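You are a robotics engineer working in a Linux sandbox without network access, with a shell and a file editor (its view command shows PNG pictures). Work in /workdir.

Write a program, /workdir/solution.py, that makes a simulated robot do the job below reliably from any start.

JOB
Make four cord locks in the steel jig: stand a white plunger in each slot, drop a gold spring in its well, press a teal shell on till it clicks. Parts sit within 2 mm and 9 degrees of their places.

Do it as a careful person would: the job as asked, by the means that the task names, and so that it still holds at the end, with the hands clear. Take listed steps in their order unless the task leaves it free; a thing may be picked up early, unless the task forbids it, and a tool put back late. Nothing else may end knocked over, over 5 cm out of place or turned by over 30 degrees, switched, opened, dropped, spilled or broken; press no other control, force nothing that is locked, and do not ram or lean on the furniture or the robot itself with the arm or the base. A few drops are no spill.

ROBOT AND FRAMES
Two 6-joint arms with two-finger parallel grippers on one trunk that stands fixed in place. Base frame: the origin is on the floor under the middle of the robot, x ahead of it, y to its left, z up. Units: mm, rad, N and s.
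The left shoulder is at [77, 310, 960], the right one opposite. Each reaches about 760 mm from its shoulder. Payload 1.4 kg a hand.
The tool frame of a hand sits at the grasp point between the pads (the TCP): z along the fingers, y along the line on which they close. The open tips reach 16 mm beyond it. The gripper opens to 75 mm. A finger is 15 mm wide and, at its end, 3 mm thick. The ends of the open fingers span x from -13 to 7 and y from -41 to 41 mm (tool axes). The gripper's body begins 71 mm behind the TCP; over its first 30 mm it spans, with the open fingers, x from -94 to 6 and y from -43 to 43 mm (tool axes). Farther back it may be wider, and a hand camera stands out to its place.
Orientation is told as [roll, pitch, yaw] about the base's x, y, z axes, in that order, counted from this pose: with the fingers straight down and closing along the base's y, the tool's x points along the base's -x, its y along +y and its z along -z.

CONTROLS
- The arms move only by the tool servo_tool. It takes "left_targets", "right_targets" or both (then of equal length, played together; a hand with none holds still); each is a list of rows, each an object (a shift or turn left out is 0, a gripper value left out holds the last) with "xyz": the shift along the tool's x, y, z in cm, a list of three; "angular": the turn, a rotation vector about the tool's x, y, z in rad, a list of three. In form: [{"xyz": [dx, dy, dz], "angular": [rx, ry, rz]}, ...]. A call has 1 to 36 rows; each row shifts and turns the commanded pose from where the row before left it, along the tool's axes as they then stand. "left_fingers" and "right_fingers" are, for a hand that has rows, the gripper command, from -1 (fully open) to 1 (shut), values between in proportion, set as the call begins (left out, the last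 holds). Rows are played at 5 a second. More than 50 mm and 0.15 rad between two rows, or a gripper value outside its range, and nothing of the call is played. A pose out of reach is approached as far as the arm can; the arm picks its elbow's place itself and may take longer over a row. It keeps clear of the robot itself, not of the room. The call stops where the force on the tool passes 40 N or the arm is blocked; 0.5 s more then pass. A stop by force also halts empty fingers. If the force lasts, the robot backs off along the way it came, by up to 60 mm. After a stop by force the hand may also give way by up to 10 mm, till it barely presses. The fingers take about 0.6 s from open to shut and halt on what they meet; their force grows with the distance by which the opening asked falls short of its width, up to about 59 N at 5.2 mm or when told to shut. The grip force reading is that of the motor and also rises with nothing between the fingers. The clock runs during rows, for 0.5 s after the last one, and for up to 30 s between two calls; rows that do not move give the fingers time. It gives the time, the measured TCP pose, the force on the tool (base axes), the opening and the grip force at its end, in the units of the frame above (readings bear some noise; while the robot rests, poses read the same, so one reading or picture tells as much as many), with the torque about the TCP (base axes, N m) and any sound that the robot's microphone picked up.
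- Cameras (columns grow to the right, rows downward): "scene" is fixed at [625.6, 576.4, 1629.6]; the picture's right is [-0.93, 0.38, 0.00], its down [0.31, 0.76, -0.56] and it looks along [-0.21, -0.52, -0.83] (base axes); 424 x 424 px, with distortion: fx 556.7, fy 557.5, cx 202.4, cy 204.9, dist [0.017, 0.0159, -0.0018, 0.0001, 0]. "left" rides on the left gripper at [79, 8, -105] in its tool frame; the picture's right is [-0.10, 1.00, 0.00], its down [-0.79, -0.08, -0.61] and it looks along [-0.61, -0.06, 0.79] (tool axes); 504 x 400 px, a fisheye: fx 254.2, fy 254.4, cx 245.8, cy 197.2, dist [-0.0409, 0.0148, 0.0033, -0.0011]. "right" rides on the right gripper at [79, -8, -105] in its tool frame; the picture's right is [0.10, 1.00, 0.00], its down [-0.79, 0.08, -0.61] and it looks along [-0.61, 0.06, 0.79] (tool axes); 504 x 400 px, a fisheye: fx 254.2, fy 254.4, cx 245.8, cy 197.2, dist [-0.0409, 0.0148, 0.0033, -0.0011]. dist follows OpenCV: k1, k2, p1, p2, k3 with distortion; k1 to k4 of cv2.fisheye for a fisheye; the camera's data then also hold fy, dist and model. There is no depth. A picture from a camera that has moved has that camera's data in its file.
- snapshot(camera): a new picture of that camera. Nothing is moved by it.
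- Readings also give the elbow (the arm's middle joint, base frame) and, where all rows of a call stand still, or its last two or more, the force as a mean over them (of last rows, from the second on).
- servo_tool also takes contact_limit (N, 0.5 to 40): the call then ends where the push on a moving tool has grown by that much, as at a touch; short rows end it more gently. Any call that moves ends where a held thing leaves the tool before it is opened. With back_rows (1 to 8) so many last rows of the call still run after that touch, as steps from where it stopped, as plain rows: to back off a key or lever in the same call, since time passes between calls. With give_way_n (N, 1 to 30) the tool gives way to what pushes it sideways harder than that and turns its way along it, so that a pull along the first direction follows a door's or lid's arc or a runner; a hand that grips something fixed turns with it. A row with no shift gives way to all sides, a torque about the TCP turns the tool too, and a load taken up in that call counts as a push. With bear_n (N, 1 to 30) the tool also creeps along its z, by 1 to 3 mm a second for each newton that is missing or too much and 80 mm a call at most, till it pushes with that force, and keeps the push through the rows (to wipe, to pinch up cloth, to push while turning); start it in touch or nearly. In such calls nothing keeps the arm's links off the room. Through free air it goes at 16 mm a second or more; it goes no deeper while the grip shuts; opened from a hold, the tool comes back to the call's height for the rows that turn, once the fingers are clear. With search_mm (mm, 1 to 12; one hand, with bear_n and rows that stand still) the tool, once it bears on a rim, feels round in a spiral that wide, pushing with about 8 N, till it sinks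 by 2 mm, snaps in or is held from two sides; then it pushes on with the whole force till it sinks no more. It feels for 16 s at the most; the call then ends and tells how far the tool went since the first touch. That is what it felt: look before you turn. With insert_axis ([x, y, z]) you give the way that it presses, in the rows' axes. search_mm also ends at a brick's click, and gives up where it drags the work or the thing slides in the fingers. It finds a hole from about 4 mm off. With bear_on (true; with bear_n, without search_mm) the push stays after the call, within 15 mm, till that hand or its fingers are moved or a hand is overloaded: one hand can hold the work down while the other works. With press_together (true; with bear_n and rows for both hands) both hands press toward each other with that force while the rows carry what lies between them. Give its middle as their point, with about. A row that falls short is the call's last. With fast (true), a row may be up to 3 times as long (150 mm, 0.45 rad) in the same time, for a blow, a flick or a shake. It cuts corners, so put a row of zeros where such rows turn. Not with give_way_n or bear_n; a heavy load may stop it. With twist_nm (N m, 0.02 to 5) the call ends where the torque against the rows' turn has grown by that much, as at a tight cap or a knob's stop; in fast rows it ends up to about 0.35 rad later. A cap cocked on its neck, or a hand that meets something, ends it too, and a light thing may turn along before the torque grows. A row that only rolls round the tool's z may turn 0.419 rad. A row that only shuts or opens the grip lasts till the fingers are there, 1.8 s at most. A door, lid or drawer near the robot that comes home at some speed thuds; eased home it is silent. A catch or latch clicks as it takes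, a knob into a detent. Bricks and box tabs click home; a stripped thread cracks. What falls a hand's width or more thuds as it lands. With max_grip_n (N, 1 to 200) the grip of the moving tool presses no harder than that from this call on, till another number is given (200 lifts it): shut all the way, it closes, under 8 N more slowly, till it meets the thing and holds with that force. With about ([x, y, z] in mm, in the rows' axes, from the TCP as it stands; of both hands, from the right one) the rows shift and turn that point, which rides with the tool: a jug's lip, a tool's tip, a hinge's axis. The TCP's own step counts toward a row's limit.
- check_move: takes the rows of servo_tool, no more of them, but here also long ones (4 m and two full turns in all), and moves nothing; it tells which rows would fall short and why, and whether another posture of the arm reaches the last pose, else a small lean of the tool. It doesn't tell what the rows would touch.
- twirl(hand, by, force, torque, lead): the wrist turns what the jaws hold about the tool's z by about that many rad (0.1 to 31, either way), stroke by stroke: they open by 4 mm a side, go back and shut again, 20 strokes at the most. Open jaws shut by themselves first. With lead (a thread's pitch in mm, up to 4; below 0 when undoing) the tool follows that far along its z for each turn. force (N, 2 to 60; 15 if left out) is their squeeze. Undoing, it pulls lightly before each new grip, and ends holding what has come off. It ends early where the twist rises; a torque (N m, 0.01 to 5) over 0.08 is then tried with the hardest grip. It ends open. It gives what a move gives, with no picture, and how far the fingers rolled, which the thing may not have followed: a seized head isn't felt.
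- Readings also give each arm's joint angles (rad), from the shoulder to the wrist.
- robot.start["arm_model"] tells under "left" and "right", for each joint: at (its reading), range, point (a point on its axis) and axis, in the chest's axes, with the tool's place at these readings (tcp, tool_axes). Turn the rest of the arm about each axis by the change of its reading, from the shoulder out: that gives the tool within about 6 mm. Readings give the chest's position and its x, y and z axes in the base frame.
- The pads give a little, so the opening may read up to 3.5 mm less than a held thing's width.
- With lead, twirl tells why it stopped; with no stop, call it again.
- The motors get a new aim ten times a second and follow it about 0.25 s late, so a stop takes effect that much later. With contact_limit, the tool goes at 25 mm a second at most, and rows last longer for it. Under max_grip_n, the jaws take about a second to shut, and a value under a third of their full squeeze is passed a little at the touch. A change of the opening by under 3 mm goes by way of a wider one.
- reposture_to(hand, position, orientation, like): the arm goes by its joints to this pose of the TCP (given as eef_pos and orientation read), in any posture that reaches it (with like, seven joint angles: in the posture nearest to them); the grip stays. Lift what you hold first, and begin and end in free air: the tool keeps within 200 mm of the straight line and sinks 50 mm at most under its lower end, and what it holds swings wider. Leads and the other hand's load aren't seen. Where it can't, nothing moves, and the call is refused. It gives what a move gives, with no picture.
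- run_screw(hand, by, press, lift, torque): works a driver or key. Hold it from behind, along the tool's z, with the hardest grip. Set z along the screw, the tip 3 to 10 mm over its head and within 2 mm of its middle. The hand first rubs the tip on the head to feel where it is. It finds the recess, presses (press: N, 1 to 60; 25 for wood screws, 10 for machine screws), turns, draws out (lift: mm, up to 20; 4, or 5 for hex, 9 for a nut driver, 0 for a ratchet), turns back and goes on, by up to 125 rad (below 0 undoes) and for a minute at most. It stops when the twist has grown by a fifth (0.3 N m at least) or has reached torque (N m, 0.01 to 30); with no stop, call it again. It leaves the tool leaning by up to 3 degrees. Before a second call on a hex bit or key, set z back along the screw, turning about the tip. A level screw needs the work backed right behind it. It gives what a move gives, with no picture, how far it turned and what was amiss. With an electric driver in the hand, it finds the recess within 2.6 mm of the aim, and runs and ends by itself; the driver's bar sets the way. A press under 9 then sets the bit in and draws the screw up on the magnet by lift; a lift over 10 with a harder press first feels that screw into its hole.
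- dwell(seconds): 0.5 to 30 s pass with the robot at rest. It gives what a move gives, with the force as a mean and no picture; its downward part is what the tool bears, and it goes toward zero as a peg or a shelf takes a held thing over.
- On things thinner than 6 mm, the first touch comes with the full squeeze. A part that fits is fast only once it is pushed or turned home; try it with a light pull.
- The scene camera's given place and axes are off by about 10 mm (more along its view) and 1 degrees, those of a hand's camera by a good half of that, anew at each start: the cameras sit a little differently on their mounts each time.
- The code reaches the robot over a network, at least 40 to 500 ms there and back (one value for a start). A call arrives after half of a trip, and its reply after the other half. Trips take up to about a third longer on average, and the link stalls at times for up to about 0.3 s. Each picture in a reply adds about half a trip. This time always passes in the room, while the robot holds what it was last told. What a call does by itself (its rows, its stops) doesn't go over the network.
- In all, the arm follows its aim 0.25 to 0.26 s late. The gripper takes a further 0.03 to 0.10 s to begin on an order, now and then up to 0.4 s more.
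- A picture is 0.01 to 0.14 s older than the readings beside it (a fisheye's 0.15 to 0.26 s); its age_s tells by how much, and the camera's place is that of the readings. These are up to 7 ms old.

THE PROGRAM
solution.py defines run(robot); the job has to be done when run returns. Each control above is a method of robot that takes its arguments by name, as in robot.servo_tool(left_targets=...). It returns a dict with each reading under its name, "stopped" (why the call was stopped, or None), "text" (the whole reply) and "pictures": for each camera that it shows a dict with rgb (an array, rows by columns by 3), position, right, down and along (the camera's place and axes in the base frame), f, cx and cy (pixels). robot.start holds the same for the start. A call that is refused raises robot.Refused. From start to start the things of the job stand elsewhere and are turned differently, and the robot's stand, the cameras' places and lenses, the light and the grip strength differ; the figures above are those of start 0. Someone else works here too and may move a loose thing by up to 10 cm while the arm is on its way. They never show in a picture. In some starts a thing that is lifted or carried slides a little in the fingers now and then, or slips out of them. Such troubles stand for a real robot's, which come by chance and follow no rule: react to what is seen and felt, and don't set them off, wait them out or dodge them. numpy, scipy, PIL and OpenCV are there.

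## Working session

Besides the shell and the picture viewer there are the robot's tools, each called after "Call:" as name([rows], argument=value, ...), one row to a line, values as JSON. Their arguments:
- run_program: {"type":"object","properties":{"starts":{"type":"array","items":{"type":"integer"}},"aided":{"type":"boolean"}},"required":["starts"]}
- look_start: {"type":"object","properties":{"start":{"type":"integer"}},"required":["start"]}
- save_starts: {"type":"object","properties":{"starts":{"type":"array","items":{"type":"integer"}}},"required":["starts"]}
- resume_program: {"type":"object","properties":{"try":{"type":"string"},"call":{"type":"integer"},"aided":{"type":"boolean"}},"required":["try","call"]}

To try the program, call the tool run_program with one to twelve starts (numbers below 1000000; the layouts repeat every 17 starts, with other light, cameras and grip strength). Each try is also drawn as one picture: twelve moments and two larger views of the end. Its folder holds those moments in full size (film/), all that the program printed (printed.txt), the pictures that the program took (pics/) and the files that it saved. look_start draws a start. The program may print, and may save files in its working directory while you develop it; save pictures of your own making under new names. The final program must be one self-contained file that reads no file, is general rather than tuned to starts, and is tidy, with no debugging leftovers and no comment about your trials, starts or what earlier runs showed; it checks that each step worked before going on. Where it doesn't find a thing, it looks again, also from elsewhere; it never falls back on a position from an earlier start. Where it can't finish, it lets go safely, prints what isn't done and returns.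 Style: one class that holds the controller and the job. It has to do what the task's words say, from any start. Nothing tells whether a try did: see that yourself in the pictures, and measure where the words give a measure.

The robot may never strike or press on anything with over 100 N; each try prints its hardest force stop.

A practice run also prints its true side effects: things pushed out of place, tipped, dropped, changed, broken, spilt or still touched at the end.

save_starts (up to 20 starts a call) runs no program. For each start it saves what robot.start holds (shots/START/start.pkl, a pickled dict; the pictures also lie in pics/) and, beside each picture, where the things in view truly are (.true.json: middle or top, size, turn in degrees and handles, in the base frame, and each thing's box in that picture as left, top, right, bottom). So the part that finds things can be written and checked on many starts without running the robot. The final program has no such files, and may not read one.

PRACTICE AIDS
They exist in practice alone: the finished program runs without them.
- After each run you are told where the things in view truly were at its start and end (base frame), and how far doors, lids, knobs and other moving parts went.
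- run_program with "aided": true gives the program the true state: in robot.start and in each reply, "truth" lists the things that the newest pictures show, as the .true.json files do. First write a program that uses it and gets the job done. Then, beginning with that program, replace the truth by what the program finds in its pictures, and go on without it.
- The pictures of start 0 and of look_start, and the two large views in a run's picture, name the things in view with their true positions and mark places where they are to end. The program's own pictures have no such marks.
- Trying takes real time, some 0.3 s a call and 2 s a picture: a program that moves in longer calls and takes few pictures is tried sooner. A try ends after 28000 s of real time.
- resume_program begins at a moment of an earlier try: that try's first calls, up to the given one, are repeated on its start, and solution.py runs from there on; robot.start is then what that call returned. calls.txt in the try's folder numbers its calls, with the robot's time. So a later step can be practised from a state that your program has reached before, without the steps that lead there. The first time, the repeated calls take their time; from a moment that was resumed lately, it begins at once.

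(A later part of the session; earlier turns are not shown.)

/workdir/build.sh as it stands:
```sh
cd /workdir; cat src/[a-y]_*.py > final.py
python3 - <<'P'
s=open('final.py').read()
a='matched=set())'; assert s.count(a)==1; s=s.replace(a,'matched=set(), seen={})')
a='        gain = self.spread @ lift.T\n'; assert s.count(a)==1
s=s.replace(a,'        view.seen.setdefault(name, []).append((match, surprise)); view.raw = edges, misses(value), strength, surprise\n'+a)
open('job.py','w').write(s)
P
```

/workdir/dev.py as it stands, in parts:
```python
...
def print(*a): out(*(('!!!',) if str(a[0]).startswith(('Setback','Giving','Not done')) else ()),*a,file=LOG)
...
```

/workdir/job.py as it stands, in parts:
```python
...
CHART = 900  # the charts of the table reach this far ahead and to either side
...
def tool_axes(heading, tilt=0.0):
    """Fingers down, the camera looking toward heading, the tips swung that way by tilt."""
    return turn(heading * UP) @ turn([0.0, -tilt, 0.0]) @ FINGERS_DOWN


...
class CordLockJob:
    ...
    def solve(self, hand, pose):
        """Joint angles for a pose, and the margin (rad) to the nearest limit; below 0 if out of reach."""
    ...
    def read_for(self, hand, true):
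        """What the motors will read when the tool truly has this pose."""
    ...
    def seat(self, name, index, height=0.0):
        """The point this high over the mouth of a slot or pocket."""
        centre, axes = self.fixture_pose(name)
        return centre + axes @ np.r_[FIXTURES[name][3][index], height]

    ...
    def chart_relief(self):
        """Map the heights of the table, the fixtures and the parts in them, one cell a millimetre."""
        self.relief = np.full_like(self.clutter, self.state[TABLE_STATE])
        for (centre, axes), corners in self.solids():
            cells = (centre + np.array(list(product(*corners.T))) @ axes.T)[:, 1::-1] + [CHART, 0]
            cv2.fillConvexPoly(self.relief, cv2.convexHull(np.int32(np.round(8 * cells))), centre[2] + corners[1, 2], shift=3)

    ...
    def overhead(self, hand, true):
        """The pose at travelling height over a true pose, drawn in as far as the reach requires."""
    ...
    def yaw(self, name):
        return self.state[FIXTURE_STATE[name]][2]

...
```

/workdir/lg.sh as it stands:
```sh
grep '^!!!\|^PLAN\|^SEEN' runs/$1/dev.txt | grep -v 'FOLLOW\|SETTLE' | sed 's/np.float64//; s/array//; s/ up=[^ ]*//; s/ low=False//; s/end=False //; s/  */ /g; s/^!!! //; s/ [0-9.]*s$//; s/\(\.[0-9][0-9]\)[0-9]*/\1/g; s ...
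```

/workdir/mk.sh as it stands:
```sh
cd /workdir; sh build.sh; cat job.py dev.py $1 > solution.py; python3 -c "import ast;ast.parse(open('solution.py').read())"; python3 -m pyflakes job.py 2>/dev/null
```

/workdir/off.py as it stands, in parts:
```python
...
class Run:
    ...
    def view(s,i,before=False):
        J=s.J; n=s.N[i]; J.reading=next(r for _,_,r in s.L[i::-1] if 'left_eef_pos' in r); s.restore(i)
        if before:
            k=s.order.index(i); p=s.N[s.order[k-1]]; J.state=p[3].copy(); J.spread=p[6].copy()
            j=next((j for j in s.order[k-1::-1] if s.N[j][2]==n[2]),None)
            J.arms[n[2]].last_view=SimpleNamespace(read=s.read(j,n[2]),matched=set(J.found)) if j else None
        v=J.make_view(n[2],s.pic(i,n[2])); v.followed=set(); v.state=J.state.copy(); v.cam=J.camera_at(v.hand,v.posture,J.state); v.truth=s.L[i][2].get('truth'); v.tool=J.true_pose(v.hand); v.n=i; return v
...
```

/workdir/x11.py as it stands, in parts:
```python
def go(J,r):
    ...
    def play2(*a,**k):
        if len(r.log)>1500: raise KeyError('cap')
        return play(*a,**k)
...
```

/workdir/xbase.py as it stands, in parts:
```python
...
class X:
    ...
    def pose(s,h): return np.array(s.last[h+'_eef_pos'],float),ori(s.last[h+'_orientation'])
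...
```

```bash
cd /workdir; sh lg.sh 023_start115 | grep -A5 "out of the left"; python3 - <<'P'
from off import *
R=Run('023_start115'); v=R.view(665); J=R.J; held=J.arms['left'].held
J.clutter=np.zeros((CHART,2*CHART),np.float32); J.chart_relief()
print(J.arms['left'].limits.T, J.seat('jig',3), J.yaw('jig'), held.tilt)
for tilt in (0.35,held.tilt):
  axes=tool_axes(J.yaw('jig'),tilt)
  for z in (20,40,60,80,100):
    p=J.seat('jig',3,z)-axes@held.pose[0]; print(z,p,J.solve('left',J.read_for('left',(p,axes))))
o=J.overhead('left',(p,axes)); print(o[0],J.solve('left',J.read_for('left',o)))
P
```

```text
Setback: a pose is out of the left arm's reach.
INSPECT shell [319. 370. 742.] 100 [681, 685, 689, 693] score 1.08 [341.5 363.1 752.3] ang [ 3. 5. -1.] tilt 5 TRUE [([342, 363, 752], 1, 0)]
PLAN shell None left tilt=0.17 op=22 cost=0.10 slot 2 0
PLAN shell 0 left tilt=0.17 op=22 cost=0.00 slot 1 3.14
PLAN shell 1 left tilt=0.17 op=22 cost=0.00 slot 3 0
[[-2.58 -1.54  0.55 -1.54  0.03 -2.06]
 [ 3.02  2.06  3.05  1.54  3.11  2.06]] [241.91 359.34 762.29] 1.3976012895240655 0.3475024208277564
20 [241.27 355.68 812.98] (array([-0.2 , -0.12,  2.63,  0.44,  1.88,  1.17]), np.float64(0.3952687455240318))
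40 [241.27 355.68 832.98] (array([-0.2 , -0.19,  2.58,  0.56,  1.88,  1.17]), np.float64(0.4432172236587697))
60 [241.27 355.68 852.98] (array([-0.2 , -0.24,  2.53,  0.66,  1.88,  1.17]), np.float64(0.4970804474698223))
80 [241.27 355.68 872.98] (array([-0.2 , -0.28,  2.47,  0.76,  1.88,  1.17]), np.float64(0.556148896940633))
100 [241.27 355.68 892.98] (array([-0.2 , -0.31,  2.4 ,  0.86,  1.88,  1.17]), np.float64(0.6198756840220276))
20 [241.28 355.75 812.99] (array([-0.21, -0.12,  2.63,  0.44,  1.88,  1.17]), np.float64(0.3961196414949357))
40 [241.28 355.75 832.99] (array([-0.21, -0.19,  2.58,  0.56,  1.88,  1.17]), np.float64(0.44404623940445487))
60 [241.28 355.75 852.99] (array([-0.21, -0.24,  2.53,  0.66,  1.88,  1.17]), np.float64(0.4978870393173913))
80 [241.28 355.75 872.99] (array([-0.21, -0.28,  2.47,  0.76,  1.88,  1.17]), np.float64(0.5569340602429376))
100 [241.28 355.75 892.99] (array([-0.21, -0.31,  2.4 ,  0.86,  1.88,  1.17]), np.float64(0.6206414409724015))
[241.28 355.75 869.69] (array([-0.21, -0.27,  2.48,  0.75,  1.88,  1.17]), np.float64(0.5468622107765311))
```

```bash
cd /workdir; sed "s/todo={n:.*$/todo={'plunger':['jig','table'],'spring':[str(rng.choice(['jig','table']))],'shell':['near','near']}; count={n:int(rng.integers(0,2)) for n in PARTS}/" x11.py > x12.py; sed -i 's/len(r.log)>1500/len(r.log)>1400/' x12.py; head -4 x12.py; sh mk.sh x12.py
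```

```text
def go(J,r):
    rng=np.random.default_rng(int(abs(r.start['left_eef_pos'][0])*10)); fit=J.fit_part; play=J.play; complete=J.complete
    todo={'plunger':['jig','table'],'spring':[str(rng.choice(['jig','table']))],'shell':['near','near']}; count={n:int(rng.integers(0,2)) for n in PARTS}
    def play2(*a,**k):
```

Call:
run_program(starts=[116,117,118,119,120,121,122,123,124,125,126,127], aided=true)

```text
start 116: the program ran to its end; ended at 1186 s after 828 calls; force stops 0; side effects: none; picture: runs/024_start116/film.png
truly, at the start (base frame, mm): steel jig middle [616.0, -130.0, 750.0], turned -1.0 degrees; white plunger middle [476.0, 114.0, 762.0], turned -76.0 degrees; white plunger middle [491.0, 56.0, 762.0], turned -76.0 degrees; white plunger middle [523.0, 126.0, 762.0], turned -76.0 degrees; white plunger middle [538.0, 67.0, 762.0], turned -76.0 degrees; teal shell middle [566.0, -240.0, 763.0], turned -113.0 degrees; teal shell middle [543.0, -296.0, 763.0], turned -113.0 degrees; teal shell middle [610.0, -259.0, 763.0], turned -113.0 degrees; teal shell middle [587.0, -314.0, 763.0], turned -113.0 degrees; narrow yellow prong middle [418.0, 513.0, 745.0], turned -94.0 degrees; finished teal lock middle [445.0, -220.0, 746.0], turned -78.0 degrees; spring holder middle [474.0, -111.0, 749.0], turned -100.0 degrees; shell holder middle [576.0, -277.0, 749.0], turned -113.0 degrees; plunger holder middle [507.0, 91.0, 749.0], turned -76.0 degrees
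truly, at the end (base frame, mm): steel jig middle [616.0, -130.0, 750.0], turned -1.0 degrees; white plunger middle [685.0, -131.0, 765.0], turned 179.0 degrees; gold spring middle [685.0, -131.0, 771.0], turned -33.0 degrees; white plunger middle [639.0, -130.0, 765.0], turned 180.0 degrees; gold spring middle [640.0, -130.0, 771.0], turned 108.0 degrees; white plunger middle [593.0, -130.0, 765.0], turned 179.0 degrees; gold spring middle [593.0, -130.0, 771.0], turned 179.0 degrees; white plunger middle [547.0, -129.0, 765.0], turned -1.0 degrees; gold spring middle [547.0, -129.0, 771.0], turned -106.0 degrees; teal shell middle [593.0, -130.0, 773.0], turned -180.0 degrees; teal shell middle [547.0, -129.0, 773.0], turned 180.0 degrees; teal shell middle [639.0, -130.0, 773.0], turned 180.0 degrees; teal shell middle [685.0, -131.0, 773.0], turned -180.0 degrees; narrow yellow prong middle [418.0, 513.0, 745.0], turned -94.0 degrees; finished teal lock middle [445.0, -220.0, 746.0], turned -78.0 degrees; shell holder middle [577.0, -278.0, 749.0], turned -113.0 degrees
END stages [3, 3, 3, 3] calls 829

start 117: the program ran to its end; ended at 1028 s after 784 calls; force stops 0; side effects: none; picture: runs/024_start117/film.png
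truly, at the start (base frame, mm): steel jig middle [316.0, 336.0, 750.0], turned 97.0 degrees; white plunger middle [432.0, 352.0, 762.0], turned -112.0 degrees; white plunger middle [409.0, 296.0, 762.0], turned -112.0 degrees; white plunger middle [476.0, 333.0, 762.0], turned -112.0 degrees; white plunger middle [453.0, 278.0, 762.0], turned -112.0 degrees; teal shell middle [459.0, 42.0, 763.0], turned -59.0 degrees; teal shell middle [490.0, -9.0, 763.0], turned -59.0 degrees; teal shell middle [500.0, 67.0, 763.0], turned -59.0 degrees; teal shell middle [531.0, 16.0, 763.0], turned -59.0 degrees; plunger holder middle [442.0, 315.0, 749.0], turned -112.0 degrees; spring holder middle [347.0, 135.0, 749.0], turned -94.0 degrees; lid middle [610.0, 200.0, 799.0], turned 98.0 degrees; lidded box for finished locks middle [610.0, 200.0, 770.0], turned 98.0 degrees; finished teal lock middle [345.0, -20.0, 746.0], turned -78.0 degrees; shell holder middle [495.0, 29.0, 749.0], turned -59.0 degrees; narrow yellow prong middle [318.0, 713.0, 745.0], turned -94.0 degrees
truly, at the end (base frame, mm): steel jig middle [316.0, 336.0, 750.0], turned 97.0 degrees; white plunger middle [325.0, 267.0, 765.0], turned 97.0 degrees; gold spring middle [298.0, 267.0, 748.0], turned -78.0 degrees; teal shell middle [313.0, 359.0, 773.0], turned 98.0 degrees; teal shell middle [307.0, 405.0, 773.0], turned 98.0 degrees; teal shell middle [319.0, 313.0, 773.0], turned -82.0 degrees; teal shell middle [530.0, 15.0, 763.0], turned -59.0 degrees; plunger holder middle [444.0, 314.0, 749.0], turned -112.0 degrees; spring holder middle [346.0, 135.0, 749.0], turned -93.0 degrees; lid middle [610.0, 200.0, 799.0], turned 98.0 degrees
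END stages [3, 3, 3, 1] calls 785

start 118: the program ran to its end; ended at 1620 s after 1400 calls; force stops 0; side effects: lk shell4 is still touched; picture: runs/024_start118/film.png
truly, at the start (base frame, mm): steel jig middle [515.0, -10.0, 750.0], turned -90.0 degrees; white plunger middle [392.0, 215.0, 762.0], turned -113.0 degrees; white plunger middle [369.0, 160.0, 762.0], turned -113.0 degrees; white plunger middle [437.0, 197.0, 762.0], turned -113.0 degrees; white plunger middle [414.0, 141.0, 762.0], turned -113.0 degrees; teal shell middle [484.0, -205.0, 763.0], turned -66.0 degrees; teal shell middle [509.0, -260.0, 763.0], turned -66.0 degrees; teal shell middle [527.0, -185.0, 763.0], turned -66.0 degrees; teal shell middle [552.0, -240.0, 763.0], turned -66.0 degrees; finished teal lock middle [395.0, -170.0, 746.0], turned -78.0 degrees; shell holder middle [518.0, -223.0, 749.0], turned -66.0 degrees; narrow yellow prong middle [368.0, 563.0, 745.0], turned -94.0 degrees; spring holder middle [395.0, 9.0, 749.0], turned -69.0 degrees; plunger holder middle [403.0, 178.0, 749.0], turned -113.0 degrees; lid middle [660.0, 50.0, 799.0], turned 98.0 degrees
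truly, at the end (base frame, mm): steel jig middle [515.0, -10.0, 750.0], turned -90.0 degrees; white plunger middle [463.0, 273.0, 743.0], turned 96.0 degrees; white plunger middle [515.0, -79.0, 765.0], turned -91.0 degrees; gold spring middle [515.0, -80.0, 771.0], turned 160.0 degrees; white plunger middle [515.0, -33.0, 765.0], turned -90.0 degrees; gold spring middle [515.0, -33.0, 771.0], turned -14.0 degrees; teal shell middle [484.0, -205.0, 763.0], turned -66.0 degrees; teal shell middle [515.0, 59.0, 773.0], turned 89.0 degrees; teal shell middle [527.0, -185.0, 763.0], turned -66.0 degrees; teal shell middle [514.0, 13.0, 786.0], turned 90.0 degrees; spring holder middle [395.0, 9.0, 749.0], turned -69.0 degrees; lid middle [660.0, 50.0, 799.0], turned 98.0 degrees; lidded box for finished locks middle [660.0, 50.0, 770.0], turned 98.0 degrees; plunger holder middle [402.0, 179.0, 749.0], turned -112.0 degrees; finished teal lock middle [395.0, -170.0, 746.0], turned -78.0 degrees; shell holder middle [518.0, -223.0, 749.0], turned -66.0 degrees
END stages [2, 2, 2, 3] calls 1401

start 119: the program ran to its end; ended at 1609 s after 1358 calls; force stops 0; side effects: none; picture: runs/024_start119/film.png
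truly, at the start (base frame, mm): steel jig middle [590.0, -129.0, 750.0], turned -93.0 degrees; white plunger middle [456.0, 313.0, 762.0], turned -59.0 degrees; white plunger middle [487.0, 261.0, 762.0], turned -59.0 degrees; white plunger middle [497.0, 337.0, 762.0], turned -59.0 degrees; white plunger middle [528.0, 286.0, 762.0], turned -59.0 degrees; teal shell middle [479.0, -84.0, 763.0], turned -91.0 degrees; teal shell middle [478.0, -144.0, 763.0], turned -91.0 degrees; teal shell middle [527.0, -84.0, 763.0], turned -91.0 degrees; teal shell middle [526.0, -144.0, 763.0], turned -91.0 degrees; narrow yellow prong middle [368.0, 663.0, 745.0], turned -94.0 degrees; plunger holder middle [492.0, 299.0, 749.0], turned -59.0 degrees
truly, at the end (base frame, mm): steel jig middle [591.0, -129.0, 750.0], turned -93.0 degrees; white plunger middle [587.0, -198.0, 765.0], turned -93.0 degrees; white plunger middle [594.0, -60.0, 765.0], turned -93.0 degrees; white plunger middle [590.0, -152.0, 765.0], turned 87.0 degrees; white plunger middle [592.0, -106.0, 765.0], turned -93.0 degrees; gold spring middle [588.0, -197.0, 771.0], turned -97.0 degrees; teal shell middle [479.0, -84.0, 763.0], turned -91.0 degrees; teal shell middle [592.0, -106.0, 773.0], turned -94.0 degrees; teal shell middle [587.0, -198.0, 773.0], turned 87.0 degrees; teal shell middle [594.0, -60.0, 773.0], turned -93.0 degrees; narrow yellow prong middle [368.0, 663.0, 745.0], turned -94.0 degrees; plunger holder middle [492.0, 299.0, 749.0], turned -59.0 degrees
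END stages [3, 1, 3, 3] calls 1359

start 120: the program ran to its end; ended at 1685 s after 1400 calls; force stops 0; side effects: lk shell2 is still touched; picture: runs/024_start120/film.png
truly, at the start (base frame, mm): steel jig middle [415.0, 40.0, 750.0], turned -90.0 degrees; white plunger middle [277.0, 245.0, 762.0], turned -84.0 degrees; gold spring middle [360.0, 63.0, 760.0], turned 91.0 degrees; white plunger middle [283.0, 186.0, 762.0], turned -84.0 degrees; white plunger middle [324.0, 251.0, 762.0], turned -84.0 degrees; white plunger middle [331.0, 191.0, 762.0], turned -84.0 degrees; teal shell middle [447.0, -119.0, 763.0], turned -93.0 degrees; teal shell middle [444.0, -179.0, 763.0], turned -93.0 degrees; teal shell middle [495.0, -122.0, 763.0], turned -93.0 degrees; teal shell middle [492.0, -181.0, 763.0], turned -93.0 degrees; spring holder middle [361.0, 9.0, 749.0], turned -89.0 degrees; plunger holder middle [304.0, 218.0, 749.0], turned -84.0 degrees; lid middle [560.0, 100.0, 799.0], turned 98.0 degrees; lidded box for finished locks middle [560.0, 100.0, 770.0], turned 98.0 degrees; finished teal lock middle [295.0, -120.0, 746.0], turned -78.0 degrees; shell holder middle [470.0, -150.0, 749.0], turned -93.0 degrees
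truly, at the end (base frame, mm): steel jig middle [415.0, 40.0, 750.0], turned -90.0 degrees; white plunger middle [415.0, 109.0, 765.0], turned -89.0 degrees; white plunger middle [415.0, 63.0, 765.0], turned -90.0 degrees; white plunger middle [432.0, -28.0, 764.0], turned -84.0 degrees; gold spring middle [381.0, 27.0, 748.0], turned -130.0 degrees; white plunger middle [415.0, 17.0, 765.0], turned -90.0 degrees; gold spring middle [416.0, 17.0, 771.0], turned -59.0 degrees; teal shell middle [447.0, -119.0, 763.0], turned -93.0 degrees; teal shell middle [417.0, -32.0, 794.0], turned -89.0 degrees; teal shell middle [415.0, 63.0, 773.0], turned -89.0 degrees; teal shell middle [491.0, -182.0, 763.0], turned -93.0 degrees; spring holder middle [361.0, 9.0, 749.0], turned -89.0 degrees; shell holder middle [469.0, -150.0, 749.0], turned -93.0 degrees; finished teal lock middle [295.0, -120.0, 746.0], turned -78.0 degrees; lid middle [560.0, 100.0, 799.0], turned 98.0 degrees; lidded box for finished locks middle [560.0, 100.0, 770.0], turned 98.0 degrees
END stages [2, 2, 3, 1] calls 1401

start 121: the program ran to its end; ended at 1604 s after 1180 calls; force stops 0; side effects: none; picture: runs/024_start121/film.png
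truly, at the start (base frame, mm): steel jig middle [415.0, -10.0, 750.0], turned -90.0 degrees; white plunger middle [352.0, 188.0, 762.0], turned -85.0 degrees; white plunger middle [358.0, 129.0, 762.0], turned -85.0 degrees; white plunger middle [400.0, 193.0, 762.0], turned -85.0 degrees; white plunger middle [406.0, 133.0, 762.0], turned -85.0 degrees; teal shell middle [405.0, -207.0, 763.0], turned -73.0 degrees; teal shell middle [423.0, -265.0, 763.0], turned -73.0 degrees; teal shell middle [451.0, -193.0, 763.0], turned -73.0 degrees; teal shell middle [469.0, -251.0, 763.0], turned -73.0 degrees; plunger holder middle [379.0, 161.0, 749.0], turned -85.0 degrees; spring holder middle [328.0, 15.0, 749.0], turned -64.0 degrees; lid middle [560.0, 50.0, 799.0], turned 98.0 degrees; lidded box for finished locks middle [560.0, 50.0, 770.0], turned 98.0 degrees; finished teal lock middle [295.0, -170.0, 746.0], turned -78.0 degrees; shell holder middle [437.0, -229.0, 749.0], turned -73.0 degrees
truly, at the end (base frame, mm): steel jig middle [415.0, -10.0, 750.0], turned -90.0 degrees; white plunger middle [415.0, 59.0, 765.0], turned -90.0 degrees; white plunger middle [415.0, -79.0, 765.0], turned -90.0 degrees; gold spring middle [415.0, 59.0, 771.0], turned -31.0 degrees; teal shell middle [415.0, -79.0, 773.0], turned -91.0 degrees; teal shell middle [415.0, -33.0, 773.0], turned -90.0 degrees; teal shell middle [415.0, 59.0, 773.0], turned -91.0 degrees; teal shell middle [415.0, 13.0, 773.0], turned 91.0 degrees; shell holder middle [437.0, -229.0, 749.0], turned -73.0 degrees; finished teal lock middle [295.0, -170.0, 746.0], turned -78.0 degrees; plunger holder middle [378.0, 161.0, 749.0], turned -84.0 degrees
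END stages [3, 3, 3, 3] calls 1181

start 122: the program ran to its end; ended at 976 s after 767 calls; force stops 0; side effects: none; picture: runs/024_start122/film.png
truly, at the start (base frame, mm): steel jig middle [365.0, 40.0, 750.0], turned -90.0 degrees; white plunger middle [283.0, 287.0, 762.0], turned -110.0 degrees; white plunger middle [262.0, 231.0, 762.0], turned -110.0 degrees; white plunger middle [328.0, 270.0, 762.0], turned -110.0 degrees; white plunger middle [307.0, 214.0, 762.0], turned -110.0 degrees; teal shell middle [367.0, -103.0, 763.0], turned -97.0 degrees; teal shell middle [360.0, -162.0, 763.0], turned -97.0 degrees; teal shell middle [415.0, -108.0, 763.0], turned -97.0 degrees; teal shell middle [408.0, -168.0, 763.0], turned -97.0 degrees; spring holder middle [306.0, -68.0, 749.0], turned -92.0 degrees; finished teal lock middle [245.0, -120.0, 746.0], turned -78.0 degrees; shell holder middle [388.0, -135.0, 749.0], turned -97.0 degrees; lid middle [510.0, 100.0, 799.0], turned 98.0 degrees; plunger holder middle [295.0, 251.0, 749.0], turned -110.0 degrees; lidded box for finished locks middle [510.0, 100.0, 770.0], turned 98.0 degrees; ink pad middle [570.0, -200.0, 748.0], turned 90.0 degrees
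truly, at the end (base frame, mm): steel jig middle [365.0, 40.0, 750.0], turned -90.0 degrees; white plunger middle [365.0, 63.0, 765.0], turned 90.0 degrees; gold spring middle [365.0, 109.0, 771.0], turned 91.0 degrees; white plunger middle [365.0, 17.0, 765.0], turned 90.0 degrees; gold spring middle [365.0, 63.0, 771.0], turned 160.0 degrees; white plunger middle [365.0, -29.0, 765.0], turned 90.0 degrees; gold spring middle [365.0, 16.0, 771.0], turned -118.0 degrees; white plunger middle [365.0, 109.0, 765.0], turned -90.0 degrees; gold spring middle [365.0, -29.0, 771.0], turned -56.0 degrees; teal shell middle [365.0, 109.0, 773.0], turned -90.0 degrees; teal shell middle [365.0, 17.0, 773.0], turned -90.0 degrees; teal shell middle [365.0, -29.0, 773.0], turned -90.0 degrees; teal shell middle [365.0, 63.0, 773.0], turned -90.0 degrees; plunger holder middle [295.0, 250.0, 749.0], turned -110.0 degrees; finished teal lock middle [245.0, -120.0, 746.0], turned -78.0 degrees; shell holder middle [388.0, -135.0, 749.0], turned -97.0 degrees
END stages [3, 3, 3, 3] calls 768

start 123: the program ran to its end; ended at 912 s after 631 calls; force stops 0; side effects: none; picture: runs/024_start123/film.png
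truly, at the start (base frame, mm): steel jig middle [248.0, 255.0, 750.0], turned -88.0 degrees; white plunger middle [346.0, 287.0, 762.0], turned -89.0 degrees; white plunger middle [347.0, 227.0, 762.0], turned -89.0 degrees; white plunger middle [394.0, 288.0, 762.0], turned -89.0 degrees; white plunger middle [395.0, 228.0, 762.0], turned -89.0 degrees; teal shell middle [365.0, -39.0, 763.0], turned -79.0 degrees; teal shell middle [377.0, -98.0, 763.0], turned -79.0 degrees; teal shell middle [412.0, -30.0, 763.0], turned -79.0 degrees; teal shell middle [424.0, -89.0, 763.0], turned -79.0 degrees; plunger holder middle [370.0, 258.0, 749.0], turned -89.0 degrees; spring holder middle [325.0, 114.0, 749.0], turned -92.0 degrees; lid middle [510.0, 100.0, 799.0], turned 98.0 degrees; lidded box for finished locks middle [510.0, 100.0, 770.0], turned 98.0 degrees; finished teal lock middle [245.0, -120.0, 746.0], turned -78.0 degrees; clear bag of shells middle [597.0, 408.0, 752.0]; shell holder middle [395.0, -64.0, 749.0], turned -79.0 degrees
truly, at the end (base frame, mm): steel jig middle [248.0, 255.0, 750.0], turned -88.0 degrees; white plunger middle [249.0, 232.0, 765.0], turned 92.0 degrees; white plunger middle [247.0, 278.0, 765.0], turned -88.0 degrees; white plunger middle [245.0, 324.0, 765.0], turned -87.0 degrees; white plunger middle [251.0, 186.0, 765.0], turned 92.0 degrees; teal shell middle [247.0, 278.0, 773.0], turned -88.0 degrees; teal shell middle [249.0, 232.0, 773.0], turned -88.0 degrees; teal shell middle [245.0, 324.0, 773.0], turned 92.0 degrees; teal shell middle [251.0, 186.0, 773.0], turned -88.0 degrees; plunger holder middle [370.0, 258.0, 749.0], turned -89.0 degrees; clear bag of shells middle [597.0, 408.0, 752.0]; finished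 teal lock middle [245.0, -120.0, 746.0], turned -78.0 degrees; spring holder middle [325.0, 114.0, 749.0], turned -92.0 degrees
END stages [3, 3, 3, 3] calls 632

start 124: the program ran to its end; ended at 1209 s after 976 calls; force stops 0; side effects: none; picture: runs/024_start124/film.png
truly, at the start (base frame, mm): steel jig middle [494.0, 48.0, 750.0], turned -81.0 degrees; white plunger middle [355.0, 243.0, 762.0], turned -88.0 degrees; white plunger middle [357.0, 183.0, 762.0], turned -88.0 degrees; white plunger middle [403.0, 245.0, 762.0], turned -88.0 degrees; white plunger middle [405.0, 185.0, 762.0], turned -88.0 degrees; teal shell middle [499.0, -145.0, 763.0], turned -56.0 degrees; teal shell middle [532.0, -195.0, 763.0], turned -56.0 degrees; teal shell middle [538.0, -118.0, 763.0], turned -56.0 degrees; teal shell middle [572.0, -168.0, 763.0], turned -56.0 degrees; spring holder middle [411.0, 71.0, 749.0], turned -105.0 degrees; plunger holder middle [380.0, 214.0, 749.0], turned -88.0 degrees; finished teal lock middle [395.0, -120.0, 746.0], turned -78.0 degrees; shell holder middle [535.0, -156.0, 749.0], turned -56.0 degrees; lid middle [660.0, 100.0, 799.0], turned 98.0 degrees; lidded box for finished locks middle [660.0, 100.0, 770.0], turned 98.0 degrees
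truly, at the end (base frame, mm): steel jig middle [494.0, 48.0, 750.0], turned -81.0 degrees; white plunger middle [498.0, 25.0, 765.0], turned -80.0 degrees; white plunger middle [505.0, -20.0, 765.0], turned -82.0 degrees; white plunger middle [491.0, 71.0, 765.0], turned -81.0 degrees; teal shell middle [484.0, 116.0, 773.0], turned -80.0 degrees; teal shell middle [505.0, -20.0, 773.0], turned 98.0 degrees; teal shell middle [498.0, 25.0, 773.0], turned 100.0 degrees; teal shell middle [491.0, 71.0, 773.0], turned 100.0 degrees; narrow yellow prong middle [368.0, 613.0, 745.0], turned -94.0 degrees; plunger holder middle [379.0, 214.0, 749.0], turned -88.0 degrees; finished teal lock middle [395.0, -120.0, 746.0], turned -78.0 degrees
END stages [3, 3, 3, 3] calls 977

start 125: the program ran to its end; ended at 1181 s after 912 calls; force stops 0; side effects: none; picture: runs/024_start125/film.png
truly, at the start (base frame, mm): steel jig middle [570.0, -79.0, 750.0], turned -176.0 degrees; white plunger middle [441.0, 219.0, 762.0], turned -77.0 degrees; white plunger middle [455.0, 161.0, 762.0], turned -77.0 degrees; white plunger middle [488.0, 230.0, 762.0], turned -77.0 degrees; white plunger middle [502.0, 172.0, 762.0], turned -77.0 degrees; teal shell middle [555.0, -186.0, 763.0], turned -94.0 degrees; teal shell middle [550.0, -246.0, 763.0], turned -94.0 degrees; teal shell middle [603.0, -190.0, 763.0], turned -94.0 degrees; teal shell middle [598.0, -250.0, 763.0], turned -94.0 degrees; finished teal lock middle [395.0, -170.0, 746.0], turned -78.0 degrees; narrow yellow prong middle [368.0, 563.0, 745.0], turned -94.0 degrees; spring holder middle [385.0, -7.0, 749.0], turned -113.0 degrees; shell holder middle [576.0, -218.0, 749.0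], turned -94.0 degrees; plunger holder middle [472.0, 196.0, 749.0], turned -77.0 degrees; lid middle [660.0, 50.0, 799.0], turned 98.0 degrees
truly, at the end (base frame, mm): steel jig middle [570.0, -79.0, 750.0], turned -176.0 degrees; white plunger middle [501.0, -84.0, 765.0], turned 4.0 degrees; white plunger middle [638.0, -74.0, 766.0], turned -176.0 degrees; white plunger middle [593.0, -77.0, 765.0], turned 4.0 degrees; white plunger middle [547.0, -80.0, 765.0], turned -176.0 degrees; teal shell middle [555.0, -186.0, 763.0], turned -94.0 degrees; teal shell middle [501.0, -84.0, 773.0], turned -176.0 degrees; teal shell middle [547.0, -80.0, 773.0], turned 4.0 degrees; teal shell middle [593.0, -77.0, 773.0], turned 4.0 degrees; narrow yellow prong middle [368.0, 563.0, 745.0], turned -94.0 degrees; finished teal lock middle [395.0, -170.0, 746.0], turned -78.0 degrees; plunger holder middle [472.0, 196.0, 749.0], turned -77.0 degrees; shell holder middle [576.0, -218.0, 749.0], turned -94.0 degrees
END stages [3, 3, 3, 0] calls 913

start 126: the program ran to its end; ended at 829 s after 724 calls; force stops 0; side effects: none; picture: runs/024_start126/film.png
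truly, at the start (base frame, mm): steel jig middle [365.0, 40.0, 750.0], turned -90.0 degrees; white plunger middle [296.0, 239.0, 762.0], turned -62.0 degrees; white plunger middle [323.0, 186.0, 762.0], turned -62.0 degrees; white plunger middle [338.0, 261.0, 762.0], turned -62.0 degrees; white plunger middle [366.0, 208.0, 762.0], turned -62.0 degrees; teal shell middle [328.0, -160.0, 763.0], turned -77.0 degrees; teal shell middle [341.0, -218.0, 763.0], turned -77.0 degrees; teal shell middle [375.0, -149.0, 763.0], turned -77.0 degrees; teal shell middle [388.0, -208.0, 763.0], turned -77.0 degrees; plunger holder middle [331.0, 224.0, 749.0], turned -62.0 degrees; finished teal lock middle [245.0, -120.0, 746.0], turned -78.0 degrees; shell holder middle [358.0, -184.0, 749.0], turned -77.0 degrees; lid middle [510.0, 100.0, 799.0], turned 98.0 degrees; spring holder middle [274.0, 59.0, 749.0], turned -92.0 degrees; lidded box for finished locks middle [510.0, 100.0, 770.0], turned 98.0 degrees; ink pad middle [570.0, -200.0, 748.0], turned 90.0 degrees
truly, at the end (base frame, mm): steel jig middle [365.0, 40.0, 750.0], turned -90.0 degrees; white plunger middle [365.0, 63.0, 765.0], turned -90.0 degrees; teal shell middle [365.0, 109.0, 773.0], turned 90.0 degrees; teal shell middle [365.0, 17.0, 773.0], turned -90.0 degrees; teal shell middle [365.0, -29.0, 773.0], turned -91.0 degrees; teal shell middle [365.0, 63.0, 773.0], turned -91.0 degrees; plunger holder middle [331.0, 224.0, 749.0], turned -62.0 degrees; shell holder middle [358.0, -184.0, 749.0], turned -77.0 degrees; clear bag of shells middle [597.0, 408.0, 752.0]; finished teal lock middle [245.0, -120.0, 746.0], turned -78.0 degrees
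END stages [3, 3, 3, 3] calls 725

start 127: the program ran to its end; ended at 1095 s after 802 calls; force stops 0; side effects: none; picture: runs/024_start127/film.png
truly, at the start (base frame, mm): steel jig middle [465.0, -60.0, 750.0], turned -90.0 degrees; white plunger middle [391.0, 158.0, 762.0], turned -84.0 degrees; white plunger middle [397.0, 98.0, 762.0], turned -84.0 degrees; white plunger middle [439.0, 163.0, 762.0], turned -84.0 degrees; white plunger middle [445.0, 104.0, 762.0], turned -84.0 degrees; teal shell middle [475.0, -217.0, 763.0], turned -93.0 degrees; teal shell middle [472.0, -277.0, 763.0], turned -93.0 degrees; teal shell middle [523.0, -219.0, 763.0], turned -93.0 degrees; teal shell middle [520.0, -279.0, 763.0], turned -93.0 degrees; finished teal lock middle [345.0, -220.0, 746.0], turned -78.0 degrees; spring holder middle [340.0, -28.0, 749.0], turned -121.0 degrees; plunger holder middle [418.0, 131.0, 749.0], turned -84.0 degrees; shell holder middle [497.0, -248.0, 749.0], turned -93.0 degrees; lid middle [610.0, 0.0, 799.0], turned 98.0 degrees; lidded box for finished locks middle [610.0, 0.0, 770.0], turned 98.0 degrees; ink pad middle [670.0, -300.0, 748.0], turned 90.0 degrees
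truly, at the end (base frame, mm): steel jig middle [465.0, -60.0, 750.0], turned -90.0 degrees; white plunger middle [465.0, -37.0, 765.0], turned -90.0 degrees; white plunger middle [465.0, -129.0, 765.0], turned -91.0 degrees; white plunger middle [465.0, 9.0, 765.0], turned -90.0 degrees; white plunger middle [465.0, -83.0, 765.0], turned -90.0 degrees; teal shell middle [465.0, 9.0, 773.0], turned -91.0 degrees; teal shell middle [465.0, -83.0, 773.0], turned -91.0 degrees; teal shell middle [465.0, -129.0, 773.0], turned -91.0 degrees; teal shell middle [465.0, -37.0, 773.0], turned -91.0 degrees; finished teal lock middle [345.0, -220.0, 746.0], turned -78.0 degrees; shell holder middle [497.0, -248.0, 749.0], turned -93.0 degrees; plunger holder middle [416.0, 130.0, 749.0], turned -86.0 degrees
END stages [3, 3, 3, 3] calls 803
```

```bash
cd /workdir; for s in 117 125; do echo == $s; sh lg.sh 024_start$s | grep -v '^PLAN [a-z]* [0-3] ' | cut -c1-150 | head -32; done
```

```text
== 117
DROP table plunger [359.56 252.71 813.08] 80
Setback: dropped.
INSPECT plunger [360. 253. 813.] 100 [84, 88, 92, 96] score 2.04 [372.4 245. 744. ] ang [179. 93. 102.] tilt 89 TRUE [([372, 245, 743], 98, 90)]
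PLAN plunger None left end=True tilt=0.17 op=37 low=True cost=0.52 slot None (([349.19, 441.51, 758.95]), (-1.08))
INSPECT plunger [354. 432. 745.] 100 [135, 139, 143, 147] score 2.00 [371.2 432.1 744.1] ang [155. 93. 56.] tilt 92 TRUE [([371, 432, 743], 28, 90)]
PLAN plunger None left end=True tilt=-0.58 op=37 low=True cost=1.68 slot None (([429.93, 130.76, 761.87]), (0.74))
Setback: a part slipped out of the left hand.
INSPECT plunger [440. 140. 856.] 100 [173, 177, 181, 185] score 2.07 [426.8 117.9 744.1] ang [120. 93. 66.] tilt 91 TRUE [([427, 117, 743], 7, 90)]
PLAN plunger None left end=True tilt=-0.58 op=37 low=True cost=2.01 slot None (([379.15, 428.3 , 763.13]), (-0.65))
INSPECT plunger [395. 417. 747.] 100 [225, 229, 233, 237] score 1.87 [414.4 410.2 750.5] ang [53. 4. -2.] tilt 4 TRUE [([415, 410, 749], -130, 0)]
PLAN plunger None left tilt=0.26 op=17 cost=0.08 slot 1 3.14
DROP jig plunger [305.82 272.45 777.08] 310
Setback: dropped.
INSPECT plunger [306. 272. 777.] 100 [314, 318, 322, 326] score 0.87 [324.4 268. 765.7] ang [-81. 2. 2.] tilt 3 TRUE [([325, 267, 765], 97, 0)]
ADOPTED [0, 1, 1, 1] {'plunger': [3], 'spring': [0, 1, 2, 3], 'shell': [0, 1, 2, 3]}
Setback: a part slipped out of the left hand.
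INSPECT plunger [413. 359. 769.] 100 [350, 354, 358, 362] score 1.41 [433.7 351.4 763.8] ang [-111. 2. 12.] tilt 12 TRUE [([433, 351, 763], -113, 8)]
ADOPTED [0, 1, 1, 1] {'plunger': [3], 'spring': [0, 1, 2, 3], 'shell': [0, 1, 2, 3]}
DROP table spring [280.45 271.72 818.42] 425
Setback: dropped.
INSPECT spring [280. 272. 818.] 100 [429, 433, 437, 441] score 1.01 [297.3 267.2 748.6] ang [-145. -1. -180.] tilt 179 TRUE [([298, 267, 748], -78, 0)
Setback: no way is found to bring a spring to the jig.
INSPECT spring [279. 272. 754.] 100 [445, 449, 453, 457] score 0.96 [297.2 267.2 748.3] ang [-26. -0. 179.] tilt 179 TRUE [([298, 267, 748], -78, 0)]
Setback: no way is found to bring a spring to the jig.
INSPECT spring [279. 272. 753.] 100 [461, 465, 469, 473] score 0.99 [297.3 267.2 747.9] ang [-73. -1. 2.] tilt 2 TRUE [([298, 267, 748], -78, 0)]
Setback: no way is found to bring a spring to the jig.
INSPECT spring [279. 272. 753.] 100 [477, 481, 485, 489] score 0.98 [297.3 267.3 747.8] ang [-160. 0. -2.] tilt 2 TRUE [([298, 267, 748], -78, 0)]
Setback: no way is found to bring a spring to the jig.
DROP near shell [284.78 410.24 790.07] 636
Setback: dropped.
INSPECT shell [285. 410. 790.] 100 [640, 644, 648, 652] score 1.06 [307.8 404.5 774.3] ang [-82. 1. -1.] tilt 2 TRUE [([307, 404, 774], 98, 0)]
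TAMP True
== 125
INSPECT plunger [410. 110. 737.] 100 [53, 57, 61, 65] score 1.79 [409. 118.3 751.1] ang [-137. 0. 1.] tilt 1 TRUE [([409, 118, 749], 43, 0)]
PLAN plunger None right tilt=0.44 op=17 cost=0.15 slot 2 0
DROP table plunger [527.87 20.93 815.68] 134
Setback: dropped.
INSPECT plunger [528. 21. 816.] 100 [138, 142] score 1.89 [518.7 119.5 744.1] ang [ 17. 88. 165.] tilt 92 TRUE [([519, 120, 743], 3, 90)]
INSPECT plunger [520. 107. 743.] 20 [146, 150, 154, 158] score 2.10 [519.4 119.5 744.2] ang [ 71. 92. 112.] tilt 89 TRUE [([519, 120, 743], 3, 90)]
PLAN plunger None left end=True tilt=0.44 op=37 low=True cost=0.53 slot None (([539.12, 235.06, 757.1 ]), (-1.4))
INSPECT plunger [541. 223. 742.] 100 [199, 203, 207, 211] score 2.12 [538.2 240.6 744.6] ang [99. 92. 98.] tilt 90 TRUE [([537, 240, 743], 18, 90)]
PLAN plunger None left end=True tilt=-0.58 op=37 low=True cost=1.68 slot None (([459.59, 38.85, 758.54]), (-0.7))
INSPECT plunger [474. 27. 741.] 100 [256, 260, 264, 268] score 1.86 [475.1 37.9 750.6] ang [48. -1. 4.] tilt 4 TRUE [([474, 38, 749], -129, 0)]
PLAN plunger None right tilt=0.35 op=17 cost=0.18 slot 1 0
DROP jig plunger [636.02 -88.93 772.92] 341
Setback: dropped.
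INSPECT plunger [636. -89. 773.] 100 [347, 351] score 0.66 [643.5 -24. 767.2] ang [ 3. 2. 151.] tilt 150 TRUE []
INSPECT plunger [786. -89. 773.] 100 [] score 0.00 None
INSPECT plunger [711. 41. 773.] 100 [] score 0.00 None
INSPECT plunger [561. 41. 773.] 100 [356, 360] score 1.04 [628.5 115.6 763.3] ang [-159. 2. -91.] tilt 91 TRUE []
INSPECT plunger [629. 103. 764.] 20 [364, 368] score 0.69 [625.4 111.7 754.7] ang [ 28. -8. -149.] tilt 148 TRUE []
INSPECT plunger [486. -89. 773.] 100 [373, 377, 381, 385] score 0.63 [501. -85.3 755. ] ang [-174. 5. 178.] tilt 175 TRUE []
INSPECT plunger [ 561. -219. 773.] 100 [390, 394, 398] score 0.85 [ 603.8 -282. 794.9] ang [-91. 9. 171.] tilt 167 TRUE []
INSPECT plunger [ 711. -219. 773.] 100 [402, 406] score 0.89 [ 817.8 -131.4 742.2] ang [ -29. 85. -142.] tilt 94 TRUE []
INSPECT plunger [567. -92. 761.] 100 [410, 414] score 0.96 [502.8 -86. 754.9] ang [ 3. -4. 176.] tilt 174 TRUE []
INSPECT plunger [474. 186. 758.] 100 [419, 423, 427, 431] score 0.52 [455.9 161.8 752.6] ang [ -77. 12. -178.] tilt 168 TRUE []
INSPECT plunger [383. -16. 758.] 100 [436, 440, 444, 448] score 0.56 [293.6 -35.8 754.1] ang [ -92. -3. -174.] tilt 173 TRUE []
INSPECT plunger [ 581. -233. 758.] 100 [453, 457] score 0.76 [ 597.2 -217.3 753.7] ang [-136. -8. 149.] tilt 148 TRUE []
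Setback: a plunger is lost.
DROP table spring [490.23 -58.06 827.75] 564
Setback: dropped.
INSPECT spring [490. -58. 828.] 100 [566, 570, 574, 578] score 0.99 [491.8 -45.9 747.7] ang [0. 3. 0.] tilt 3 TRUE [([492, -46, 748], 111, 0)]
PLAN spring None right tilt=0.35 op=15 cost=0.09 slot 1 0
DROP near shell [543.53 -92.39 784.05] 699
Setback: dropped.
```

```bash
cd /workdir; for s in 118 120; do echo == $s; sh lg.sh 024_start$s | grep -v '^PLAN [a-z]* [0-3] ' | cut -c1-140 | head -52; done
```

```text
== 118
DROP table plunger [457.76 82.26 827.06] 40
Setback: dropped.
INSPECT plunger [458. 82. 827.] 100 [43, 47, 51, 55] score 2.08 [468. 82.5 743.6] ang [173. 92. -85.] tilt 90 TRUE [([468, 83, 743], -91, 90
PLAN plunger None left end=True tilt=0.17 op=37 low=True cost=0.44 slot None (([359.32, 269.78, 754.52]), (0.32))
INSPECT plunger [351. 268. 741.] 100 [94, 98, 102, 106] score 2.08 [372.7 272.8 744.1] ang [98. 93. 9.] tilt 93 TRUE [([372, 272, 743], -72,
PLAN plunger None left end=True tilt=-0.58 op=37 low=True cost=1.64 slot None (([426.58, 67.46, 754.99]), (0.19))
INSPECT plunger [446. 70. 739.] 100 [146, 150, 154, 158] score 1.86 [454.7 75.3 750.3] ang [100. -1. -1.] tilt 2 TRUE [([455, 75, 749], -79,
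PLAN plunger None right tilt=0.53 op=17 cost=0.29 slot 1 0
DROP jig plunger [504.76 10.47 770.97] 230
Setback: dropped.
INSPECT plunger [505. 10. 771.] 100 [234, 238] score 1.18 [518.3 13.7 766. ] ang [-88. 23. 3.] tilt 23 TRUE [([515, 13, 765], 90, 0)]
ADOPTED [0, 1, 1, 0] {'plunger': [1, 2], 'spring': [0, 1, 2, 3], 'shell': [0, 1, 2, 3]}
DROP jig spring [503.72 10.03 781.47] 352
Setback: dropped.
INSPECT spring [504. 10. 781.] 100 [356, 360] score 0.77 [515.3 12.7 773.2] ang [150. -2. 17.] tilt 17 TRUE [([515, 13, 771], 90, 0)]
ADOPTED [1, 1, 2, 1] {'plunger': [], 'spring': [1, 2, 3], 'shell': [0, 1, 2, 3]}
DROP near shell [502.41 11.69 779.08] 558
Setback: dropped.
INSPECT shell [502. 12. 779.] 100 [563, 567] score 1.29 [504.5 15.3 782.1] ang [ 88. -40. 176.] tilt 140 TRUE [([505, 13, 782], 90, 38)]
PLAN shell None left end=True tilt=0.26 op=39 cost=1.32 slot None (([383. , 260.04, 758.63]), (0.95))
INSPECT shell [383. 260. 753.] 100 [605, 609, 613, 617] score 1.46 [400.6 275.5 747. ] ang [-86. 81. 52.] tilt 84 TRUE [([401, 275, 746], 14
PLAN shell None left end=True tilt=0.68 op=46 low=True cost=1.03 slot None (([501.15, 185.27, 757.33]), (-1.79))
INSPECT shell [497. 168. 744.] 100 [658, 662, 666, 670] score 1.85 [512. 185.9 745.8] ang [67. 98. 93.] tilt 90 TRUE [([512, 185, 746], -16,
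PLAN shell None left end=True tilt=-0.58 op=46 low=True cost=1.55 slot None (([441.19, 12.9 , 758.62]), (0.68))
INSPECT shell [453. 20. 741.] 100 [713, 717, 721, 725] score 1.23 [463.3 22. 753.3] ang [128. 2. -14.] tilt 14 TRUE [([463, 21, 752], -51, 0
PLAN shell None left tilt=0.53 op=22 cost=0.30 slot 2 3.14
Setback: a shell does not go in at slot 3.
INSPECT shell [503. 129. 750.] 100 [1082, 1086, 1090, 1094] score 1.09 [529. 123.8 755.3] ang [157. 2. -49.] tilt 49 TRUE [([529, 123, 756],
PLAN shell None left tilt=0.17 op=22 cost=0.13 slot None (([ 458.49, -112.1 , 767.21]), (-1.49))
INSPECT shell [ 461. -133. 753.] 100 [1128, 1132, 1136, 1140] score 1.02 [ 474.7 -149.2 756. ] ang [ 93. -3. -45.] tilt 45 TRUE [([473, -149
PLAN shell None right tilt=0.44 op=22 cost=0.26 slot None (([ 430.12, -128.49, 770.33]), (-0.69))
INSPECT shell [ 418. -118. 753.] 100 [1173, 1177, 1181, 1185] score 1.07 [ 414.7 -106. 755.6] ang [139. -6. 56.] tilt 57 TRUE [([416, -107, 
PLAN shell None left tilt=0.53 op=22 cost=0.34 slot None (([437.19, 266.23, 768.09]), (1.73))
INSPECT shell [440. 246. 755.] 100 [1220, 1224, 1228, 1232] score 1.06 [456.1 232.3 756.4] ang [ 97. -7. -55.] tilt 55 TRUE [([457, 232, 756
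PLAN shell None left tilt=0 op=22 cost=0.09 slot None (([ 553.71, -159.6 , 766. ]), (-0.56))
INSPECT shell [ 573. -172. 741.] 100 [1271, 1275] score 1.10 [ 585.6 -172.6 751.8] ang [150. -10. -12.] tilt 16 TRUE [([584, -172, 752], -35
PLAN shell None right tilt=0.53 op=22 cost=0.38 slot 2 0
Traceback (most recent call last):
Giving up: 'cap'.
== 120
DROP table plunger [368.22 120.07 822.22] 80
Setback: dropped.
INSPECT plunger [368. 120. 822.] 100 [84, 88, 92, 96] score 1.73 [365.2 114.3 751.3] ang [92. -0. 0.] tilt 0 TRUE [([365, 114, 749], -89, 0)
PLAN plunger None left tilt=0.26 op=17 cost=0.15 slot 3 3.14
DROP jig plunger [420.55 24.02 767.98] 168
Setback: dropped.
INSPECT plunger [421. 24. 768.] 100 [174, 178, 182, 186] score 0.92 [416.8 19.3 765.1] ang [ 95. -11. 6.] tilt 13 TRUE [([415, 17, 765], -90
ADOPTED [1, 1, 0, 1] {'plunger': [2], 'spring': [0, 1, 2, 3], 'shell': [0, 1, 2, 3]}
DROP table spring [386.99 35.54 811.81] 249
Setback: dropped.
INSPECT spring [387. 36. 812.] 100 [254, 258, 262, 266] score 0.91 [380.6 26.4 749.3] ang [-162. -2. -3.] tilt 3 TRUE [([381, 27, 748], -130
Setback: no way is found to bring a spring to the jig.
INSPECT spring [386. 33. 751.] 100 [271, 275, 279, 283] score 0.88 [380.4 26.2 750.3] ang [-153. -1. -177.] tilt 176 TRUE [([381, 27, 748], 
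Setback: no way is found to bring a spring to the jig.
INSPECT spring [386. 33. 752.] 100 [287, 291, 295, 299] score 0.84 [380.5 27. 751.5] ang [-137. -1. 9.] tilt 9 TRUE [([381, 27, 748], -130, 
Setback: no way is found to bring a spring to the jig.
INSPECT spring [386. 34. 753.] 100 [304, 308, 312, 316] score 0.96 [380.5 26.4 749. ] ang [-66. 0. 3.] tilt 3 TRUE [([381, 27, 748], -130, 0
Setback: no way is found to bring a spring to the jig.
DROP near shell [419.81 69.1 778.27] 466
Setback: dropped.
INSPECT shell [420. 69. 778.] 100 [471, 475, 479, 483] score 1.18 [409.1 61.4 783.4] ang [-92. 24. 8.] tilt 25 TRUE [([409, 61, 783], -91, 2
PLAN shell None left end=True tilt=0.17 op=46 cost=0.38 slot None (([310.35, 140.31, 768.83]), (-1.89))
INSPECT shell [311. 134. 743.] 100 [520, 524, 528, 532] score 1.38 [310.9 135.4 746.3] ang [-109. 82. -87.] tilt 90 TRUE [([311, 135, 746], 
PLAN shell None left end=True tilt=0.17 op=46 low=True cost=0.37 slot None (([418.32, 217.26, 757.61]), (1.02))
INSPECT shell [414. 209. 745.] 100 [572, 576, 580, 584] score 1.31 [420.2 211.8 745.9] ang [ 56. 100. 92.] tilt 90 TRUE [([419, 212, 746], 1
PLAN shell None left end=True tilt=-0.58 op=46 low=True cost=1.72 slot None (([378.68, 220.09, 758.97]), (-0.01))
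INSPECT shell [391. 221. 744.] 100 [627, 631, 635, 639] score 1.00 [389.6 213.9 752. ] ang [87. -9. -7.] tilt 12 TRUE [([388, 213, 752], 88,
PLAN shell None left tilt=0.26 op=22 cost=0.24 slot 2 3.14
DROP near shell [422.83 -20.51 782.33] 718
Setback: dropped.
INSPECT shell [423. -21. 782.] 100 [722, 726, 730, 734] score 1.20 [425.7 -28.3 781.1] ang [-90. -30. 3.] tilt 30 TRUE [([426, -29, 782], -9
PLAN shell None right end=True tilt=0.26 op=46 cost=0.34 slot None (([324.48, 100.27, 764.36]), (2.01))
INSPECT shell [319. 110. 741.] 100 [772, 776, 780, 784] score 1.20 [316.8 102.3 753.5] ang [-149. 5. 17.] tilt 17 TRUE [([316, 102, 752], 25
PLAN shell None left tilt=0.17 op=22 cost=0.05 slot 0 3.14
Setback: a shell does not go in at slot 1.
INSPECT shell [311. 10. 742.] 100 [1117, 1121, 1125, 1129] score 1.07 [305. 6.5 753.7] ang [-42. 0. 6.] tilt 6 TRUE [([305, 6, 752], -44, 0)
PLAN shell None left tilt=0.26 op=22 cost=0.06 slot 0 3.14
Traceback (most recent call last):
Giving up: 'cap'.
```

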